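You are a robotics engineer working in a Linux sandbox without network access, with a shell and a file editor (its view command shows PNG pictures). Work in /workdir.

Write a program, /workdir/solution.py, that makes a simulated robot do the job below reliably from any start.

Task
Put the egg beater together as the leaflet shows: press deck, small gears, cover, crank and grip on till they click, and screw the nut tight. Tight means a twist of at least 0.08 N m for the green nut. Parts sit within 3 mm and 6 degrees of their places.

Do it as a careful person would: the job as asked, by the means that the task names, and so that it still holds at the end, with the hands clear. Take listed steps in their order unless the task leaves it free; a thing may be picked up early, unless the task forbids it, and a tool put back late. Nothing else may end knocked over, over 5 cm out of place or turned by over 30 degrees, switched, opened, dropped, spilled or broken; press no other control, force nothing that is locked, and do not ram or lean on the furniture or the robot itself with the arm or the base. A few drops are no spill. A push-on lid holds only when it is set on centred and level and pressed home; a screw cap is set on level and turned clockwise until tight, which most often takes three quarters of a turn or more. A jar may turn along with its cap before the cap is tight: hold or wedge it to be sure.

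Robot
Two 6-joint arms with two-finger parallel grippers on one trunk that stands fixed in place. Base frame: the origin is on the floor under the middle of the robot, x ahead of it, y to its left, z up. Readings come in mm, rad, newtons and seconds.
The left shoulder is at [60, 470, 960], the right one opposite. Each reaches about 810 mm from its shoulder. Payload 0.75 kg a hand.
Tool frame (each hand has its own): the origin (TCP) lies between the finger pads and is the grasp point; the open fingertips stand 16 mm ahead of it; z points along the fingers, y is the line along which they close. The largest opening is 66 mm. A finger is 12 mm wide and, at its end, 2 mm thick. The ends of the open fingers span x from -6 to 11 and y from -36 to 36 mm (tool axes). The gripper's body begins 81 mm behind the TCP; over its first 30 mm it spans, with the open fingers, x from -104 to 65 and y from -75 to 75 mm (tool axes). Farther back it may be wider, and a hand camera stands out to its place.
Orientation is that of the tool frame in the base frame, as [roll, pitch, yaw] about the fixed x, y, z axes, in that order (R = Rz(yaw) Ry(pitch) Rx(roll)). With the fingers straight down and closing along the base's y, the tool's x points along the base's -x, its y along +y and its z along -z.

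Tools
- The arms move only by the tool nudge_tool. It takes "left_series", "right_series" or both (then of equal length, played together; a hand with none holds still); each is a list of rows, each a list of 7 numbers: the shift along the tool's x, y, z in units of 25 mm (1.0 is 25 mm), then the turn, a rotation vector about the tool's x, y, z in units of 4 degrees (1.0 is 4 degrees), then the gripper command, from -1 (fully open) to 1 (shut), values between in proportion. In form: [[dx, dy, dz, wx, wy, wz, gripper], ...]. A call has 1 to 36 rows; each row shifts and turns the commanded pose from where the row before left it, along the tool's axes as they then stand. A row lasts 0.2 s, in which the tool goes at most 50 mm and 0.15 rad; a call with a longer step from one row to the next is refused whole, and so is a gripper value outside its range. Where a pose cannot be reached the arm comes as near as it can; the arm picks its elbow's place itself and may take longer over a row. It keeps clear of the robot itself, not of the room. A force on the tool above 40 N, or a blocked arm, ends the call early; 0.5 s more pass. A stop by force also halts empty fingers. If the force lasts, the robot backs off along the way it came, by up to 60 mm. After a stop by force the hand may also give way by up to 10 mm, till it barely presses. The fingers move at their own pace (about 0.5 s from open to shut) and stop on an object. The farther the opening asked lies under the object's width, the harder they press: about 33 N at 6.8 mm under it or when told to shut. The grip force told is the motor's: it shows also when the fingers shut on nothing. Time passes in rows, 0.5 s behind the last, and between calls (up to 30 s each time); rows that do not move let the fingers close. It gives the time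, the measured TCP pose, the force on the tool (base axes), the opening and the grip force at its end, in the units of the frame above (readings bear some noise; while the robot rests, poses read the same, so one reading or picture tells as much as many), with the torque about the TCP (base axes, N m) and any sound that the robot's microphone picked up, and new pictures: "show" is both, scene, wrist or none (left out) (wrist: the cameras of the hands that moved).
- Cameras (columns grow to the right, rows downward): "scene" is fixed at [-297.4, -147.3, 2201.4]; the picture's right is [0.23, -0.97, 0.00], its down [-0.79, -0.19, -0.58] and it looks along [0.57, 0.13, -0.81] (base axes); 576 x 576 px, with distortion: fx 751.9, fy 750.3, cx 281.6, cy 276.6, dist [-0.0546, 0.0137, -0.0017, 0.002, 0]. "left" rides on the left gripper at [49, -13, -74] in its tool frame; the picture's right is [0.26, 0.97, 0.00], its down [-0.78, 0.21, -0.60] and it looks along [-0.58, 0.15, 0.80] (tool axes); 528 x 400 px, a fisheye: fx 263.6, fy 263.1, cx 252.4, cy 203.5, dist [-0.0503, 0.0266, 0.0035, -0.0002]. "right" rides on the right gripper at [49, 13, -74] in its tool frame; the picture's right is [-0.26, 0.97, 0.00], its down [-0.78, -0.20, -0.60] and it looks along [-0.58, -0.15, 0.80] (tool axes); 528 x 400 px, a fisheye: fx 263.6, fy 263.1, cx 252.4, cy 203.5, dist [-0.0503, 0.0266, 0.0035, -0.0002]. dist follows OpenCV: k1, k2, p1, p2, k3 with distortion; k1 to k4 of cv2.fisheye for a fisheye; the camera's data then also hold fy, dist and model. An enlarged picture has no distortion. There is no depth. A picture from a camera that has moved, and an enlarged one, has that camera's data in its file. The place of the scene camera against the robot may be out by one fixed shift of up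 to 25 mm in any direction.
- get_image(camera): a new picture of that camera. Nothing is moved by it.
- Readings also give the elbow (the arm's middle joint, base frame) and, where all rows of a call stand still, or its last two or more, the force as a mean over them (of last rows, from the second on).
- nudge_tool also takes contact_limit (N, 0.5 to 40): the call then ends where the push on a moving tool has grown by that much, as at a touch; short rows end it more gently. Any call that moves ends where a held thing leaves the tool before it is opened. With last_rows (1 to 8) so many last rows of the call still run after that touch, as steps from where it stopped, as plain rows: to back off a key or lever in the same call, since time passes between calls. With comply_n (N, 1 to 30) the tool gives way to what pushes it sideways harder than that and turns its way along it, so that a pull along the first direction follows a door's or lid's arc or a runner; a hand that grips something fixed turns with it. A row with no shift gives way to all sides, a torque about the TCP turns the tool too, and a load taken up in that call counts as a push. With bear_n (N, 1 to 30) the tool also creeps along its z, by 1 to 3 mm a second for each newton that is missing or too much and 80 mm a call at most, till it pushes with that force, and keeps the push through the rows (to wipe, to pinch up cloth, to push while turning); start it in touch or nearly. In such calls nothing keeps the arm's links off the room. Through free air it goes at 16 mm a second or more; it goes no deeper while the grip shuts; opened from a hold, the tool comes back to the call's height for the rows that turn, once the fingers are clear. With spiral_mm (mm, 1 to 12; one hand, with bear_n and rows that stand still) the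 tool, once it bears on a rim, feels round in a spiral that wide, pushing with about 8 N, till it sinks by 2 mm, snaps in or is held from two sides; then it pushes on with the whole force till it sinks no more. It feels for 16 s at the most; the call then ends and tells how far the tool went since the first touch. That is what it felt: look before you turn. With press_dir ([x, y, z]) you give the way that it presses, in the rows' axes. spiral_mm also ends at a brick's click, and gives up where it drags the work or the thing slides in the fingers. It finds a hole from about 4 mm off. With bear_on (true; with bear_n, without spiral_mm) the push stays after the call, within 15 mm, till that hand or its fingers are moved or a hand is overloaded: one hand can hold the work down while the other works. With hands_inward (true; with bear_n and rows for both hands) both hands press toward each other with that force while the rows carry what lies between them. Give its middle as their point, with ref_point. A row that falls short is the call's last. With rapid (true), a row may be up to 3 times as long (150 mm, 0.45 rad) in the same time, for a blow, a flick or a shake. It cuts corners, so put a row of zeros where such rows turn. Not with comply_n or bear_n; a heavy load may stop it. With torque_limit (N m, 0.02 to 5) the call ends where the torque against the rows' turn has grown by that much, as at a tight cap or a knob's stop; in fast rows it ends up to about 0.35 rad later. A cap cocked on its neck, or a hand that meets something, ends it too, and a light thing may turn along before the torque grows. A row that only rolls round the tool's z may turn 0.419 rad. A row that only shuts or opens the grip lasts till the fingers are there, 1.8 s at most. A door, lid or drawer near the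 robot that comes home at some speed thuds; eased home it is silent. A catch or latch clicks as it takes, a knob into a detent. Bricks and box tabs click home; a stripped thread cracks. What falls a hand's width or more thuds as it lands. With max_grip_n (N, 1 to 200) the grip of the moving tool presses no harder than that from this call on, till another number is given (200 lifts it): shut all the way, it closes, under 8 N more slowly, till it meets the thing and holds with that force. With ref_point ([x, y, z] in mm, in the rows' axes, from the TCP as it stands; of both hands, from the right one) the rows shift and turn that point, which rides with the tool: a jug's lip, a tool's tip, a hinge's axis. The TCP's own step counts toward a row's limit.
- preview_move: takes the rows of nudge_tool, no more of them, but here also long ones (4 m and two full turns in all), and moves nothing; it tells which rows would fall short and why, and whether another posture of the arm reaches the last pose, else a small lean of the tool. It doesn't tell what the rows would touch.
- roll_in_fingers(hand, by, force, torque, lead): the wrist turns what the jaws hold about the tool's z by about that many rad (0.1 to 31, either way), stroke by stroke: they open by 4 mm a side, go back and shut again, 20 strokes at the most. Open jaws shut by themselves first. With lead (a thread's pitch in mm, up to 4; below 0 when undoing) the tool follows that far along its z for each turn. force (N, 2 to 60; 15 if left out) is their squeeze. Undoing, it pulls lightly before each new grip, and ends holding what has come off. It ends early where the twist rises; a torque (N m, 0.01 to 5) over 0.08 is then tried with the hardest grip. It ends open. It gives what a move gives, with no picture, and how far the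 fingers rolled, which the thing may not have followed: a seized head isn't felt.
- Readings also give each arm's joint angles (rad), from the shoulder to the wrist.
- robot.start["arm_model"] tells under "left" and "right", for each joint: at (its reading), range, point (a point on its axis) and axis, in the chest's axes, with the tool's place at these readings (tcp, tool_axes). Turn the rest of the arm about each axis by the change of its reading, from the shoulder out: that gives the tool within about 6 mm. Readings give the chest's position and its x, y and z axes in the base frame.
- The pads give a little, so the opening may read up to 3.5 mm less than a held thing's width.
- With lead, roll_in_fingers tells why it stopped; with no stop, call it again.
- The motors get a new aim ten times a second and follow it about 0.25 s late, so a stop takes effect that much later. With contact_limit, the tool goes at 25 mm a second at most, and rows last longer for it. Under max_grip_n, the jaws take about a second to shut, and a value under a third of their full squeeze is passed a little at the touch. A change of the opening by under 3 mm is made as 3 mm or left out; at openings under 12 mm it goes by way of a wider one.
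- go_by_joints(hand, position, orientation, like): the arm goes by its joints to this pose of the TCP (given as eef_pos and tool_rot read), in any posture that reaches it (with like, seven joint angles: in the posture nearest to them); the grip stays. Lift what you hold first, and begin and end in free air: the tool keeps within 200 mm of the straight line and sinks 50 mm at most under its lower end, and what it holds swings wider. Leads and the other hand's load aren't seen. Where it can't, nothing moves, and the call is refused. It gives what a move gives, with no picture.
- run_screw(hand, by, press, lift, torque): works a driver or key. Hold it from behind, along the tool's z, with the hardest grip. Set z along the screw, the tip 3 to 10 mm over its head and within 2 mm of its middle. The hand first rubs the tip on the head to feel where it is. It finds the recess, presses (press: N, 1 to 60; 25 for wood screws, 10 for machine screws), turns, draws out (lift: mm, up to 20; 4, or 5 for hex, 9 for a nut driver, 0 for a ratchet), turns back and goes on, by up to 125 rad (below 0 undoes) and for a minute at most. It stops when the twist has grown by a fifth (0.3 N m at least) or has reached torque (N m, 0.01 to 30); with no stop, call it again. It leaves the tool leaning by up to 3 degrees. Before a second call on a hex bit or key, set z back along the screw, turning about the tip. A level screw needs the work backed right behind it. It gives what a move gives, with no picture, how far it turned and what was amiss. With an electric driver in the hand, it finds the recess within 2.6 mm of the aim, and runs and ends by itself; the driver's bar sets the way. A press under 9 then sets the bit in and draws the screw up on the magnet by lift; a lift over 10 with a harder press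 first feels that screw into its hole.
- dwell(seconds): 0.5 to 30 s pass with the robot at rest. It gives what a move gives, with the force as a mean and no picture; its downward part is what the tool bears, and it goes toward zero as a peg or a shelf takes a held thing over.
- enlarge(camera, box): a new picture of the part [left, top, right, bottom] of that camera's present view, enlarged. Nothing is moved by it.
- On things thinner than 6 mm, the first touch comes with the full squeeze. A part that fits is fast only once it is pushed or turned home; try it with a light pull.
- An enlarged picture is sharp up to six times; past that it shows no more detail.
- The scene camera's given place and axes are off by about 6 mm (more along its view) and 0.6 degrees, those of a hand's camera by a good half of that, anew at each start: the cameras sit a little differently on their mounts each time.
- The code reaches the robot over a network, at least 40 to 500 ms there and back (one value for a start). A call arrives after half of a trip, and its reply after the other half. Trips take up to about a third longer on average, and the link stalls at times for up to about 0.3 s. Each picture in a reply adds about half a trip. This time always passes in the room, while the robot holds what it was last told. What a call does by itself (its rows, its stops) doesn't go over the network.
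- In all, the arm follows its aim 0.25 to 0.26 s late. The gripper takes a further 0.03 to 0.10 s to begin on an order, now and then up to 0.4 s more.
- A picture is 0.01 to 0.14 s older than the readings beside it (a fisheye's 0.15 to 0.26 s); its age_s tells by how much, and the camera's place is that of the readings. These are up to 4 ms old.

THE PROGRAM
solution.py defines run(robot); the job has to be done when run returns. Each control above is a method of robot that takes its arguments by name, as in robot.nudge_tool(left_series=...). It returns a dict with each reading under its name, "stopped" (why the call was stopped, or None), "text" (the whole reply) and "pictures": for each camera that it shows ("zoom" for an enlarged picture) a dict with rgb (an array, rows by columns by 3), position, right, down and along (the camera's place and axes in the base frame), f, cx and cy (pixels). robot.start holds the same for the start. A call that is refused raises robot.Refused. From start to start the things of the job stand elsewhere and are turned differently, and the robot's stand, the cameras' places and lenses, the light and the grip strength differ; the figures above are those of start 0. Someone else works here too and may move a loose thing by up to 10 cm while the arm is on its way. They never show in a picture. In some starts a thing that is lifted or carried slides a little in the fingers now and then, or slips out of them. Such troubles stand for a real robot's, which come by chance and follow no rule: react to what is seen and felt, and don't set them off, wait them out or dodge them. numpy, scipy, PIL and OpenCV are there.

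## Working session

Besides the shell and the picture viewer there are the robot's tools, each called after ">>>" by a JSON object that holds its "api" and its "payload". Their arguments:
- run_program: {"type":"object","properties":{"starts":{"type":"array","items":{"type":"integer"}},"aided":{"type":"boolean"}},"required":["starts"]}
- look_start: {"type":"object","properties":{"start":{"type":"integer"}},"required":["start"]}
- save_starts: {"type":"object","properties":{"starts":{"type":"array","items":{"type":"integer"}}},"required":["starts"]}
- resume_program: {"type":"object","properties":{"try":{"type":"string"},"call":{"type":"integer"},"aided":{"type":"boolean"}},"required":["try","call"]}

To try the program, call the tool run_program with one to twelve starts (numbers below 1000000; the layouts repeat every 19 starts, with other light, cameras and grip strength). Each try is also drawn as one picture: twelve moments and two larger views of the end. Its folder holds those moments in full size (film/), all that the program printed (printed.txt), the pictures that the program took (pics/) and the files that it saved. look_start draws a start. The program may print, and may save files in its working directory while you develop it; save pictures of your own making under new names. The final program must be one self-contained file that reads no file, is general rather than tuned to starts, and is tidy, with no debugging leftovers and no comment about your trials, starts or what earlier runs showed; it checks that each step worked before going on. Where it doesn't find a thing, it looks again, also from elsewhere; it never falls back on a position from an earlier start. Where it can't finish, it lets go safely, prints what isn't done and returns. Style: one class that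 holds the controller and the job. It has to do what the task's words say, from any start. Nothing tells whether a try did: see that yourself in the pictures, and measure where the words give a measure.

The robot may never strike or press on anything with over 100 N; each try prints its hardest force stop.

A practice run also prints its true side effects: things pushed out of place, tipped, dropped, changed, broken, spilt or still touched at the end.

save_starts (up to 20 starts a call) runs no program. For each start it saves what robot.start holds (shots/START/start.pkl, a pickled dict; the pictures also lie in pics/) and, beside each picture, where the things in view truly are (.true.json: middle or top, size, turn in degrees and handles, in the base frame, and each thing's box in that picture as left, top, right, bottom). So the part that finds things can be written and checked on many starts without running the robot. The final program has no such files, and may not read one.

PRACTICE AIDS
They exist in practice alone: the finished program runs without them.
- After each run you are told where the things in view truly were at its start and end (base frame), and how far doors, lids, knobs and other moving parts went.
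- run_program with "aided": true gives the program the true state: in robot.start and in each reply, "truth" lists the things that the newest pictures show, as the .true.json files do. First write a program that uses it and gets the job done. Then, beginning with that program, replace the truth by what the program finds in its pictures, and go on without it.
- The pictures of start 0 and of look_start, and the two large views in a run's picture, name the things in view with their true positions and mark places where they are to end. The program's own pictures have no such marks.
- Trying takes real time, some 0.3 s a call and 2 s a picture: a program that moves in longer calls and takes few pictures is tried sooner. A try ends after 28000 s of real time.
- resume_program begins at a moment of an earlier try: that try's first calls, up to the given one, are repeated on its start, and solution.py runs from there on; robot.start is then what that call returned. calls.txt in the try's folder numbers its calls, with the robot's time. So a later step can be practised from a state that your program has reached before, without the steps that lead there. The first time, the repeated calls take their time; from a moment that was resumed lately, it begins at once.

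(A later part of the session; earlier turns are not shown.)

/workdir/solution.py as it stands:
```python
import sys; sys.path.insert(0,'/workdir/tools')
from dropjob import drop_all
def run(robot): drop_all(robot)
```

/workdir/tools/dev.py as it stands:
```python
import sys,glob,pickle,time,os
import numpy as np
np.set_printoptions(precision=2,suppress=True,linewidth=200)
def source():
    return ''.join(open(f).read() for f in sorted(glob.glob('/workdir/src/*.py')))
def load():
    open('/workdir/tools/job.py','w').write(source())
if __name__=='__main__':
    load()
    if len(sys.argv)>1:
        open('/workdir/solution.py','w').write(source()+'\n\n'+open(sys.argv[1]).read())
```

>>> {"api": "run_program", "payload": {"starts": [1,4,7,12,16,18], "aided": true}}

```text
start 1: the program ran to its end; ended at 344 s after 220 calls; force stops 0; side effects: none; picture: runs/025_start1/film.png
truly, at the start (base frame, mm): beating jar middle [499.0, 7.0, 946.0], turned -94.0 degrees; beater whisk middle [329.0, 232.0, 968.0], turned -81.0 degrees; beater whisk middle [340.0, 157.0, 968.0], turned -81.0 degrees; drive gear middle [481.0, -218.0, 923.0], turned 5.0 degrees; gear deck middle [492.0, 188.0, 936.0], turned 41.0 degrees; small gear middle [405.0, -141.0, 909.0], turned -25.0 degrees; small gear middle [475.0, -124.0, 909.0], turned -30.0 degrees; gear cover middle [373.0, -286.0, 916.0], turned 122.0 degrees; crank arm middle [340.0, 70.0, 913.0], turned 157.0 degrees; crank grip middle [483.0, -290.0, 910.0], turned -86.0 degrees; green nut middle [379.0, -30.0, 908.0], turned -87.0 degrees; whisk rack middle [334.0, 195.0, 914.0], turned -81.0 degrees; oven mode dial middle [269.0, -30.0, 796.0], turned to 0.0 degrees (shut 0.0, open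 270.0); leaflet middle [554.0, 480.0, 1033.0], turned -22.0 degrees; oven temperature dial middle [269.0, -370.0, 796.0], turned to 0.0 degrees (shut 0.0, open 260.0)
truly, at the end (base frame, mm): beating jar middle [499.0, 7.0, 946.0], turned -94.0 degrees; beater whisk middle [329.0, 232.0, 968.0], turned -81.0 degrees; beater whisk middle [340.0, 157.0, 968.0], turned -81.0 degrees; drive gear middle [539.0, -210.0, 923.0], turned 4.0 degrees; gear deck middle [492.0, 188.0, 936.0], turned 41.0 degrees; small gear middle [506.0, 9.0, 915.0], turned -1.0 degrees; gear cover middle [471.0, -111.0, 916.0], turned 127.0 degrees; crank arm middle [320.0, 35.0, 913.0], turned -114.0 degrees; crank grip middle [407.0, -248.0, 910.0], turned 165.0 degrees; green nut middle [375.0, -30.0, 908.0], turned -83.0 degrees; whisk rack middle [334.0, 195.0, 914.0], turned -81.0 degrees; oven temperature dial middle [269.0, -370.0, 796.0], turned to 0.0 degrees (shut 0.0, open 260.0); leaflet middle [554.0, 480.0, 1033.0], turned -22.0 degrees
truly, parts that move: oven mode dial turns from 0 (shut) to 270 (open) degrees: 0 at the start, 0 to 0 on the way, 0 at the end; oven temperature dial turns from 0 (shut) to 260 (open) degrees: 0 at the start, 0 to 0 on the way, 0 at the end; back left burner knob turns from 0 (shut) to 180 (open) degrees: 0 at the start, 0 to 0 on the way, 0 at the end; front left burner knob turns from 0 (shut) to 180 (open) degrees: 0 at the start, 0 to 0 on the way, 0 at the end

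start 4: the program ran to its end; ended at 366 s after 208 calls; force stops 0; side effects: none; picture: runs/025_start4/film.png
truly, at the start (base frame, mm): beating jar middle [464.0, 71.0, 946.0], turned -171.0 degrees; beater whisk middle [367.0, 300.0, 968.0], turned -100.0 degrees; beater whisk middle [353.0, 225.0, 968.0], turned -100.0 degrees; drive gear middle [398.0, -223.0, 923.0], turned 55.0 degrees; gear deck middle [504.0, 236.0, 936.0], turned -84.0 degrees; small gear middle [322.0, 169.0, 909.0], turned -150.0 degrees; small gear middle [507.0, -159.0, 909.0], turned 91.0 degrees; gear cover middle [410.0, -105.0, 916.0], turned 1.0 degrees; crank arm middle [338.0, 76.0, 913.0], turned 86.0 degrees; crank grip middle [312.0, -192.0, 910.0], turned 148.0 degrees; green nut middle [553.0, -204.0, 908.0], turned 81.0 degrees; whisk rack middle [360.0, 262.0, 914.0], turned -100.0 degrees; oven mode dial middle [269.0, 20.0, 796.0], turned to 0.0 degrees (shut 0.0, open 270.0); oven temperature dial middle [269.0, -320.0, 796.0], turned to 0.0 degrees (shut 0.0, open 260.0)
truly, at the end (base frame, mm): beating jar middle [464.0, 71.0, 946.0], turned -171.0 degrees; beater whisk middle [367.0, 300.0, 968.0], turned -100.0 degrees; beater whisk middle [353.0, 225.0, 968.0], turned -100.0 degrees; drive gear middle [528.0, 6.0, 914.0], turned 123.0 degrees; gear deck middle [504.0, 236.0, 936.0], turned -84.0 degrees; small gear middle [390.0, 122.0, 909.0], turned -120.0 degrees; small gear middle [577.0, -115.0, 909.0], turned -138.0 degrees; gear cover middle [355.0, -53.0, 916.0], turned 5.0 degrees; crank arm middle [310.0, 63.0, 913.0], turned 147.0 degrees; crank grip middle [320.0, -112.0, 910.0], turned 133.0 degrees; green nut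 middle [525.0, -34.0, 908.0], turned 82.0 degrees; whisk rack middle [360.0, 262.0, 914.0], turned -100.0 degrees; oven temperature dial middle [269.0, -320.0, 796.0], turned to 0.0 degrees (shut 0.0, open 260.0); leaflet middle [542.0, 524.0, 1033.0], turned -22.0 degrees
truly, parts that move: oven mode dial turns from 0 (shut) to 270 (open) degrees: 0 at the start, 0 to 0 on the way, 0 at the end; oven temperature dial turns from 0 (shut) to 260 (open) degrees: 0 at the start, 0 to 0 on the way, 0 at the end; back left burner knob turns from 0 (shut) to 180 (open) degrees: 0 at the start, 0 to 0 on the way, 0 at the end; front left burner knob turns from 0 (shut) to 180 (open) degrees: 0 at the start, 0 to 0 on the way, 0 at the end; oven door turns from 0 (shut) to 88 (open) degrees: -0 at the start, -0 to -0 on the way, -0 at the end

start 7: the program ran to its end; ended at 346 s after 222 calls; force stops 0; side effects: none; picture: runs/025_start7/film.png
truly, at the start (base frame, mm): beating jar middle [441.0, 91.0, 946.0], turned -173.0 degrees; beater whisk middle [313.0, 311.0, 968.0], turned -90.0 degrees; beater whisk middle [314.0, 235.0, 968.0], turned -90.0 degrees; drive gear middle [341.0, -50.0, 923.0], turned 3.0 degrees; gear deck middle [436.0, 247.0, 936.0], turned -91.0 degrees; small gear middle [399.0, -267.0, 909.0], turned 136.0 degrees; small gear middle [459.0, -249.0, 909.0], turned 158.0 degrees; gear cover middle [455.0, -103.0, 916.0], turned -49.0 degrees; crank arm middle [305.0, 153.0, 913.0], turned 80.0 degrees; crank grip middle [336.0, -326.0, 910.0], turned -56.0 degrees; green nut middle [312.0, -162.0, 908.0], turned 136.0 degrees; whisk rack middle [313.0, 273.0, 914.0], turned -90.0 degrees; oven mode dial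 middle [219.0, 20.0, 796.0], turned to 0.0 degrees (shut 0.0, open 270.0); leaflet middle [480.0, 525.0, 1033.0], turned -23.0 degrees; oven temperature dial middle [219.0, -320.0, 796.0], turned to 0.0 degrees (shut 0.0, open 260.0); front left burner cap middle [675.0, 190.0, 924.0], turned -90.0 degrees
truly, at the end (base frame, mm): beating jar middle [441.0, 91.0, 946.0], turned -173.0 degrees; beater whisk middle [313.0, 311.0, 968.0], turned -90.0 degrees; beater whisk middle [314.0, 235.0, 968.0], turned -90.0 degrees; drive gear middle [393.0, 7.0, 923.0], turned -8.0 degrees; gear deck middle [436.0, 247.0, 936.0], turned -91.0 degrees; small gear middle [452.0, -280.0, 909.0], turned 143.0 degrees; small gear middle [441.0, 72.0, 915.0], turned 172.0 degrees; gear cover middle [472.0, -40.0, 916.0], turned -33.0 degrees; crank arm middle [314.0, 152.0, 913.0], turned 65.0 degrees; crank grip middle [411.0, -207.0, 910.0], turned -41.0 degrees; green nut middle [375.0, 34.0, 908.0], turned -6.0 degrees; whisk rack middle [313.0, 273.0, 914.0], turned -90.0 degrees; leaflet middle [480.0, 525.0, 1033.0], turned -23.0 degrees; oven temperature dial middle [219.0, -320.0, 796.0], turned to 0.0 degrees (shut 0.0, open 260.0); back left burner knob middle [598.0, -542.0, 917.0], turned to 0.0 degrees (shut 0.0, open 180.0)
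truly, parts that move: oven mode dial turns from 0 (shut) to 270 (open) degrees: 0 at the start, 0 to 0 on the way, 0 at the end; oven temperature dial turns from 0 (shut) to 260 (open) degrees: 0 at the start, 0 to 0 on the way, 0 at the end; back left burner knob turns from 0 (shut) to 180 (open) degrees: 0 at the start, 0 to 0 on the way, 0 at the end; front left burner knob turns from 0 (shut) to 180 (open) degrees: 0 at the start, 0 to 0 on the way, 0 at the end; oven door turns from 0 (shut) to 88 (open) degrees: -0 at the start, -0 to -0 on the way, -0 at the end

start 12: the program ran to its end; ended at 363 s after 218 calls; force stops 0; side effects: none; picture: runs/025_start12/film.png
truly, at the start (base frame, mm): beating jar middle [386.0, -6.0, 946.0], turned -116.0 degrees; beater whisk middle [275.0, 255.0, 968.0], turned -87.0 degrees; beater whisk middle [279.0, 179.0, 968.0], turned -87.0 degrees; drive gear middle [273.0, -316.0, 923.0], turned 58.0 degrees; gear deck middle [424.0, 194.0, 936.0], turned 6.0 degrees; small gear middle [310.0, -198.0, 909.0], turned 113.0 degrees; small gear middle [390.0, -277.0, 909.0], turned 13.0 degrees; gear cover middle [461.0, -180.0, 916.0], turned 84.0 degrees; crank arm middle [239.0, -60.0, 913.0], turned 111.0 degrees; crank grip middle [510.0, -353.0, 910.0], turned -20.0 degrees; green nut middle [397.0, -337.0, 908.0], turned 3.0 degrees; whisk rack middle [277.0, 217.0, 914.0], turned -87.0 degrees; oven mode dial middle [219.0, -30.0, 796.0], turned to 0.0 degrees (shut 0.0, open 270.0); oven temperature dial middle [219.0, -370.0, 796.0], turned to 0.0 degrees (shut 0.0, open 260.0)
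truly, at the end (base frame, mm): beating jar middle [386.0, -6.0, 946.0], turned -116.0 degrees; beater whisk middle [275.0, 255.0, 968.0], turned -87.0 degrees; beater whisk middle [279.0, 179.0, 968.0], turned -87.0 degrees; drive gear middle [286.0, -248.0, 923.0], turned 91.0 degrees; gear deck middle [424.0, 194.0, 936.0], turned 6.0 degrees; small gear middle [323.0, -178.0, 909.0], turned 116.0 degrees; small gear middle [480.0, -73.0, 909.0], turned -44.0 degrees; gear cover middle [435.0, -178.0, 916.0], turned 83.0 degrees; crank arm middle [295.0, -36.0, 913.0], turned 108.0 degrees; crank grip middle [519.0, -338.0, 910.0], turned -22.0 degrees; green nut middle [353.0, -468.0, 913.0], turned 31.0 degrees; whisk rack middle [277.0, 217.0, 914.0], turned -87.0 degrees; leaflet middle [492.0, 474.0, 1033.0], turned -22.0 degrees; oven temperature dial middle [219.0, -370.0, 796.0], turned to 0.0 degrees (shut 0.0, open 260.0)
truly, parts that move: oven mode dial turns from 0 (shut) to 270 (open) degrees: 0 at the start, 0 to 0 on the way, 0 at the end; oven temperature dial turns from 0 (shut) to 260 (open) degrees: 0 at the start, 0 to 0 on the way, 0 at the end; back left burner knob turns from 0 (shut) to 180 (open) degrees: 0 at the start, 0 to 0 on the way, 0 at the end; front left burner knob turns from 0 (shut) to 180 (open) degrees: 0 at the start, 0 to 0 on the way, 0 at the end; oven door turns from 0 (shut) to 88 (open) degrees: -0 at the start, -0 to -0 on the way, -0 at the end

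start 16: the program ran to its end; ended at 389 s after 209 calls; force stops 0; side effects: eb crank on the floor; eb cover is still touched; picture: runs/025_start16/film.png
truly, at the start (base frame, mm): beating jar middle [502.0, 60.0, 946.0], turned -95.0 degrees; beater whisk middle [350.0, 237.0, 968.0], turned -88.0 degrees; beater whisk middle [352.0, 161.0, 968.0], turned -88.0 degrees; drive gear middle [480.0, -204.0, 923.0], turned 137.0 degrees; gear deck middle [496.0, 254.0, 936.0], turned -91.0 degrees; small gear middle [326.0, -144.0, 909.0], turned -129.0 degrees; small gear middle [394.0, -227.0, 909.0], turned 133.0 degrees; gear cover middle [424.0, -102.0, 916.0], turned -86.0 degrees; crank arm middle [303.0, -31.0, 913.0], turned 65.0 degrees; crank grip middle [456.0, -311.0, 910.0], turned 178.0 degrees; green nut middle [401.0, -299.0, 908.0], turned -71.0 degrees; whisk rack middle [351.0, 199.0, 914.0], turned -88.0 degrees; oven mode dial middle [269.0, 20.0, 796.0], turned to 0.0 degrees (shut 0.0, open 270.0); oven temperature dial middle [269.0, -320.0, 796.0], turned to 0.0 degrees (shut 0.0, open 260.0)
truly, at the end (base frame, mm): beating jar middle [502.0, 60.0, 946.0], turned -95.0 degrees; beater whisk middle [350.0, 237.0, 968.0], turned -88.0 degrees; beater whisk middle [352.0, 161.0, 968.0], turned -88.0 degrees; drive gear middle [523.0, -185.0, 923.0], turned -119.0 degrees; gear deck middle [496.0, 254.0, 936.0], turned -91.0 degrees; small gear middle [518.0, -38.0, 909.0], turned -101.0 degrees; small gear middle [387.0, -256.0, 909.0], turned 10.0 degrees; gear cover middle [-107.0, -243.0, 849.0], turned -142.0 degrees; crank grip middle [480.0, -220.0, 910.0], turned 90.0 degrees; green nut middle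 [458.0, -3.0, 913.0], turned 110.0 degrees; whisk rack middle [351.0, 199.0, 914.0], turned -88.0 degrees; oven temperature dial middle [269.0, -320.0, 796.0], turned to 0.0 degrees (shut 0.0, open 260.0); leaflet middle [551.0, 524.0, 1033.0], turned -23.0 degrees
truly, parts that move: oven mode dial turns from 0 (shut) to 270 (open) degrees: 0 at the start, 0 to 0 on the way, 0 at the end; oven temperature dial turns from 0 (shut) to 260 (open) degrees: 0 at the start, 0 to 0 on the way, 0 at the end; back left burner knob turns from 0 (shut) to 180 (open) degrees: 0 at the start, 0 to 0 on the way, 0 at the end; front left burner knob turns from 0 (shut) to 180 (open) degrees: 0 at the start, 0 to 0 on the way, 0 at the end; oven door turns from 0 (shut) to 88 (open) degrees: -0 at the start, -0 to -0 on the way, -0 at the end

start 18: the program ran to its end; ended at 411 s after 214 calls; force stops 0; side effects: eb gear is still touched; picture: runs/025_start18/film.png
truly, at the start (base frame, mm): beating jar middle [451.0, 10.0, 946.0], turned -100.0 degrees; beater whisk middle [285.0, 261.0, 968.0], turned -77.0 degrees; beater whisk middle [302.0, 187.0, 968.0], turned -77.0 degrees; drive gear middle [315.0, -207.0, 923.0], turned 75.0 degrees; gear deck middle [435.0, 185.0, 936.0], turned 8.0 degrees; small gear middle [510.0, -142.0, 909.0], turned -55.0 degrees; small gear middle [336.0, -283.0, 909.0], turned 17.0 degrees; gear cover middle [426.0, -168.0, 916.0], turned -92.0 degrees; crank arm middle [320.0, 44.0, 913.0], turned -150.0 degrees; crank grip middle [454.0, -341.0, 910.0], turned -163.0 degrees; green nut middle [304.0, -50.0, 908.0], turned -124.0 degrees; whisk rack middle [294.0, 224.0, 914.0], turned -77.0 degrees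; oven mode dial middle [219.0, -30.0, 796.0], turned to 0.0 degrees (shut 0.0, open 270.0); oven temperature dial middle [219.0, -370.0, 796.0], turned to 0.0 degrees (shut 0.0, open 260.0); leaflet middle [495.0, 467.0, 1033.0], turned -19.0 degrees
truly, at the end (base frame, mm): beating jar middle [451.0, 10.0, 946.0], turned -100.0 degrees; beater whisk middle [285.0, 261.0, 968.0], turned -77.0 degrees; beater whisk middle [302.0, 187.0, 968.0], turned -77.0 degrees; drive gear middle [154.0, -16.0, 847.0], turned 116.0 degrees; gear deck middle [435.0, 185.0, 936.0], turned 8.0 degrees; small gear middle [509.0, -141.0, 909.0], turned -55.0 degrees; small gear middle [336.0, -281.0, 909.0], turned 17.0 degrees; gear cover middle [418.0, -126.0, 916.0], turned 55.0 degrees; crank arm middle [341.0, 25.0, 911.0], turned 157.0 degrees; crank grip middle [494.0, -284.0, 915.0], turned -50.0 degrees; green nut middle [379.0, -61.0, 908.0], turned 18.0 degrees; whisk rack middle [294.0, 224.0, 914.0], turned -77.0 degrees; leaflet middle [495.0, 467.0, 1033.0], turned -19.0 degrees; oven temperature dial middle [219.0, -370.0, 796.0], turned to 0.0 degrees (shut 0.0, open 260.0)
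truly, parts that move: oven mode dial turns from 0 (shut) to 270 (open) degrees: 0 at the start, 0 to 0 on the way, 0 at the end; oven temperature dial turns from 0 (shut) to 260 (open) degrees: 0 at the start, 0 to 0 on the way, 0 at the end; back left burner knob turns from 0 (shut) to 180 (open) degrees: 0 at the start, 0 to 0 on the way, 0 at the end; front left burner knob turns from 0 (shut) to 180 (open) degrees: 0 at the start, 0 to 0 on the way, 0 at the end
```

```bash
cd /workdir; for d in runs/025*; do echo == $d; grep -E "LETGO|LANDED|FOUND|Error|thud|STOPPED|still|cannot|not where" $d/log.txt | sed "s/'centre': //; s/'foot_top_z': //; s/'yaw': /y/; s/'tilt': /t/; s/\.0//g; s/   LANDED [a-z]*/ ->/; s/   SOUND [0-9]* heard:/ /" | tr -d '{}' | tr '\n' ' ' | sed 's/LETGO/\n/g; s/FOUND/\nFOUND/' | cut -c1-330; echo; done
```

```text
== runs/025_start1

 cover row 12 of 21 at 515 -109 1039   thud  -> [471, -111, 916], y127, t0, [900, 933] the gear is not where it was  -> [405, -141, 909], y-25, t0, [900, 918]  -> [475, -124, 909], y-30, t0, [900, 918] 
 crank row 9 of 31 at 380 43 1071   thud  -> [320, 35, 913], y-114, t0, [900, 927] 
 gear row 13 of 16 at 509 -6 1030   thud  -> [506, 9, 915], y-1, t0, [906, 924]  -> [475, -124, 909], y-30, t0, [900, 918] 
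 drive row 5 of 21 at 535 -191 966  -> [539, -210, 923], y4, t0, [900, 946] 
 grip row 3 of 21 at 477 -292 1007  -> [407, -248, 910], y165, t85, [895, 925] 
 nut row 3 of 10 at 415 -32 1004  -> [375, -30, 908], y-83, t0, [900, 916] 
FOUND [('jar', '510 0 900', 0), ('deck', '505 182 900', 0), ('cover', '479 -117 900', 0), ('rack', '346 192 900', 0), ('crank', '340 52 900', 0), ('drive', '546 -217 900', 0), ('nut', '384 -35 900', 0), ('grip', '409 -267 909', 87), ('whisk', '342 229 914', 0), ('whisk', '352 153 914', 0)] 

== runs/025_start12

 gear row 6 of 16 at 334 -141 1002   thud  -> [323, -178, 909], y116, t0, [900, 918]  -> [390, -277, 909], y13, t0, [900, 918] 
 nut row 8 of 16 at 441 -163 1039  -> [353, -468, 913], y31, t90, [897, 929] 
 crank row 7 of 13 at 345 -39 1031   thud  -> [295, -36, 913], y108, t0, [900, 927] 
 cover row 1 of 12 at 462 -187 983  -> [435, -177, 916], y83, t0, [900, 933] 
 grip row 3 of 22 at 516 -321 974  -> [519, -338, 910], y-22, t85, [895, 924] 
 drive row 6 of 15 at 334 -166 1027   thud  -> [286, -248, 923], y91, t0, [900, 946] 
 gear row 10 of 13 at 394 -25 1029   thud  -> [323, -178, 909], y116, t0, [900, 918]  -> [480, -73, 909], y-44, t103, [896, 922] 
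FOUND [('jar', '390 -12 901', 0), ('deck', '431 188 900', 0), ('cover', '436 -184 900', 0), ('rack', '285 214 900', 0), ('crank', '305 -62 900', 0), ('drive', '285 -251 900', 0), ('gear', '323 -182 900', 0), ('gear', '482 -77 900', 0), ('nut', '350 -477 900', 0), ('grip', '525 -333 909', 87), ('whisk', '283 252 914', 0), ('whisk

== runs/025_start16

 cover row 8 of 12 at 498 26 1054  -> [452, -152, 924], y60, t161, [886, 963]  -> [522, -185, 923], y-120, t0, [900, 946]   thud, thud the gear is not where it was  -> [326, -144, 909], y-129, t0, [900, 918]  -> [387, -256, 909], y10, t0, [900, 918] 
 grip row 7 of 16 at 535 -130 985  -> [480, -220, 910], y90, t87, [896, 923] 
 crank row 25 of 30 at 299 -53 959   thud  -> [329, -310, 11], y-32, t90, [-7, 29] 
 nut row 8 of 17 at 499 -54 1037   thud  -> [458, -3, 913], y110, t90, [894, 931] 
 gear row 10 of 14 at 493 30 1025   thud  -> [518, -38, 909], y-101, t0, [900, 918]  -> [387, -256, 909], y10, t0, [900, 918] 
FOUND [('jar', '507 55 900', 0), ('deck', '503 249 900', 0), ('rack', '357 197 900', 0), ('drive', '525 -190 900', 0), ('gear', '523 -44 900', 0), ('gear', '388 -260 900', 0), ('nut', '464 -4 900', 0), ('grip', '496 -229 909', 87), ('whisk', '357 234 914', 0), ('whisk', '359 158 914', 0)] 

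== runs/025_start18

 drive row 11 of 16 at 439 -19 1053  -> [154, -16, 847], y116, t108, [815, 878] 
 nut row 7 of 10 at 446 -4 1059   thud  -> [379, -61, 908], y18, t180, [900, 916] 
 cover row 9 of 15 at 445 -30 1045  -> [422, -126, 916], y56, t180, [900, 933] 
 gear row 1 of 15 at 356 -267 958  -> [510, -142, 909], y-55, t0, [900, 918]  -> [336, -281, 909], y17, t0, [900, 918] 
 grip row 6 of 19 at 483 -218 963  -> [494, -284, 915], y-50, t180, [900, 930] 
 crank row 5 of 20 at 354 45 1022   thud  -> [341, 25, 911], y157, t90, [893, 929] 
 gear row 4 of 11 at 506 -117 1012   thud  -> [509, -141, 909], y-55, t0, [900, 918]  -> [336, -281, 909], y17, t0, [900, 918] 
FOUND [('jar', '456 3 900', 0), ('deck', '440 178 900', 0), ('cover', '422 -130 900', 0), ('rack', '300 220 900', 0), ('crank', '373 8 900', 0), ('gear', '512 -148 900', 0), ('gear', '337 -286 900', 0), ('nut', '383 -66 900', 0), ('grip', '496 -291 900', 0), ('whisk', '293 256 914', 0), ('whisk', '309 182 914', 0)] 

== runs/025_start4

 nut row 12 of 16 at 481 49 1054   thud  -> [521, -32, 908], y86, t0, [900, 916] 
 grip row 4 of 23 at 348 -141 971  -> [320, -112, 910], y133, t87, [896, 923] 
 drive row 13 of 29 at 408 -12 1015  -> [528, 6, 914], y123, t107, [885, 943] the cover is not where it was  -> [355, -53, 916], y5, t0, [900, 933] 
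 gear row 6 of 15 at 381 132 1012   thud  -> [390, 122, 909], y-120, t106, [894, 923]  -> [507, -159, 909], y91, t0, [900, 918] 
 gear row 7 of 24 at 497 -120 1030   thud  -> [390, 122, 909], y-120, t106, [894, 923]  -> [577, -115, 909], y-138, t103, [896, 922] 
 crank row 13 of 25 at 331 48 947  -> [310, 63, 913], y147, t0, [900, 927] 
FOUND [('jar', '464 71 901', 0), ('deck', '505 235 900', 0), ('cover', '354 -53 900', 0), ('rack', '361 263 900', 0), ('crank', '329 50 900', 0), ('gear', '581 -116 900', 0), ('nut', '524 -37 900', 0), ('grip', '332 -105 909', 87), ('whisk', '355 225 914', 0), ('whisk', '369 301 914', 0)] 

== runs/025_start7

 crank row 4 of 20 at 301 128 998  -> [314, 152, 913], y65, t0, [900, 927] 
 gear row 17 of 22 at 448 66 1024   thud  -> [399, -267, 909], y136, t0, [900, 918]  -> [441, 72, 915], y172, t0, [906, 924] 
 gear row 2 of 20 at 437 -235 949  -> [452, -280, 909], y143, t0, [900, 918]  -> [441, 72, 915], y172, t0, [906, 924] 
 nut row 8 of 12 at 439 62 1056   thud  -> [379, 26, 908], y7, t180, [900, 916] 
 cover row 7 of 12 at 456 36 1049   thud  -> [472, -40, 916], y-33, t0, [900, 933] 
 grip row 5 of 19 at 383 -258 952  -> [411, -207, 910], y-41, t87, [896, 923] 
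 drive row 6 of 10 at 432 62 1049  -> [393, 7, 923], y-8, t0, [900, 946] 
FOUND [('jar', '444 88 900', 0), ('deck', '440 245 900', 0), ('cover', '475 -43 900', 0), ('rack', '316 272 900', 0), ('crank', '307 129 900', 0), ('drive', '396 4 900', 0), ('gear', '455 -282 900', 0), ('nut', '378 32 900', 0), ('grip', '406 -223 909', 87), ('whisk', '316 310 914', 0), ('whisk', '317 234 914', 0)] 
```

```bash
cd /workdir; ls; wc -l src/*.py; cat tools/final.py
```

```text
exp.py
pics
runs
shots
solution.py
src
start0
tools
v
  197 src/a_head.py
  378 src/a_shapes.py
  258 src/b_arm.py
  113 src/b_plan.py
  143 src/c_cal.py
  156 src/c_find.py
  104 src/d_choose.py
  240 src/e_hand.py
  101 src/e_nut.py
  144 src/f_job.py
 1834 total
"""writes the self-contained solution.py (or the file named) from src/, without the dev hooks"""
import sys,re,ast,builtins; sys.path.insert(0,'/workdir/tools')
from dev import source
s=source()
s=re.sub(r'\n    def (show|trace\w*)\(self, \*_\):\n        pass\n','',s)
s=re.sub(r'\n    trace\w+( = trace\w+)+\n','',s)
s=re.sub(r'(?m)^ +self\.(show|trace\w*)\(.*\n','',s)
s=re.sub(r'(?m)^ +print\(("PLAN"|"home\?"|f"took the).*\n','',s)
s=s.rstrip()+'\n\n\ndef run(robot):\n    EggBeater(robot).work()\n'
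s=re.sub(r'\n{3,}(    (def|#|@))',r'\n\n\1',s)
s=re.sub(r'([^\n])\n(    # ----)',r'\1\n\n\2',s)
s=re.sub(r'\n{4,}','\n\n\n',s)
tree=ast.parse(s); assert not re.search(r'trace|self\.show\(',s)
names=[n.id for n in ast.walk(tree) if isinstance(n,ast.Name) and isinstance(n.ctx,ast.Load)]+[n.attr for n in ast.walk(tree) if isinstance(n,ast.Attribute)]
for n in ast.walk(tree):
    if isinstance(n,ast.FunctionDef):
        if n.name not in names and n.name not in('run','__init__'): print('unused def',n.name)
        loads={x.id for x in ast.walk(n) if isinstance(x,ast.Name) and isinstance(x.ctx,ast.Load)}
        for x in {x.id for x in ast.walk(n) if isinstance(x,ast.Name) and isinstance(x.ctx,ast.Store)}|{a.arg for a in n.args.args}:
            if x not in loads and x not in('_',): print('unused local',n.name,x)
for n in tree.body:
    if isinstance(n,ast.Assign):
        for x in ast.walk(n.targets[0]):
            if isinstance(x,ast.Name) and x.id not in names: print('unused const',x.id)
print('lines',s.count('\n'),'long',[i+1 for i,l in enumerate(s.split('\n')) if len(l)>120])
open(sys.argv[1] if len(sys.argv)>1 else '/workdir/solution.py','w').write(s)
```

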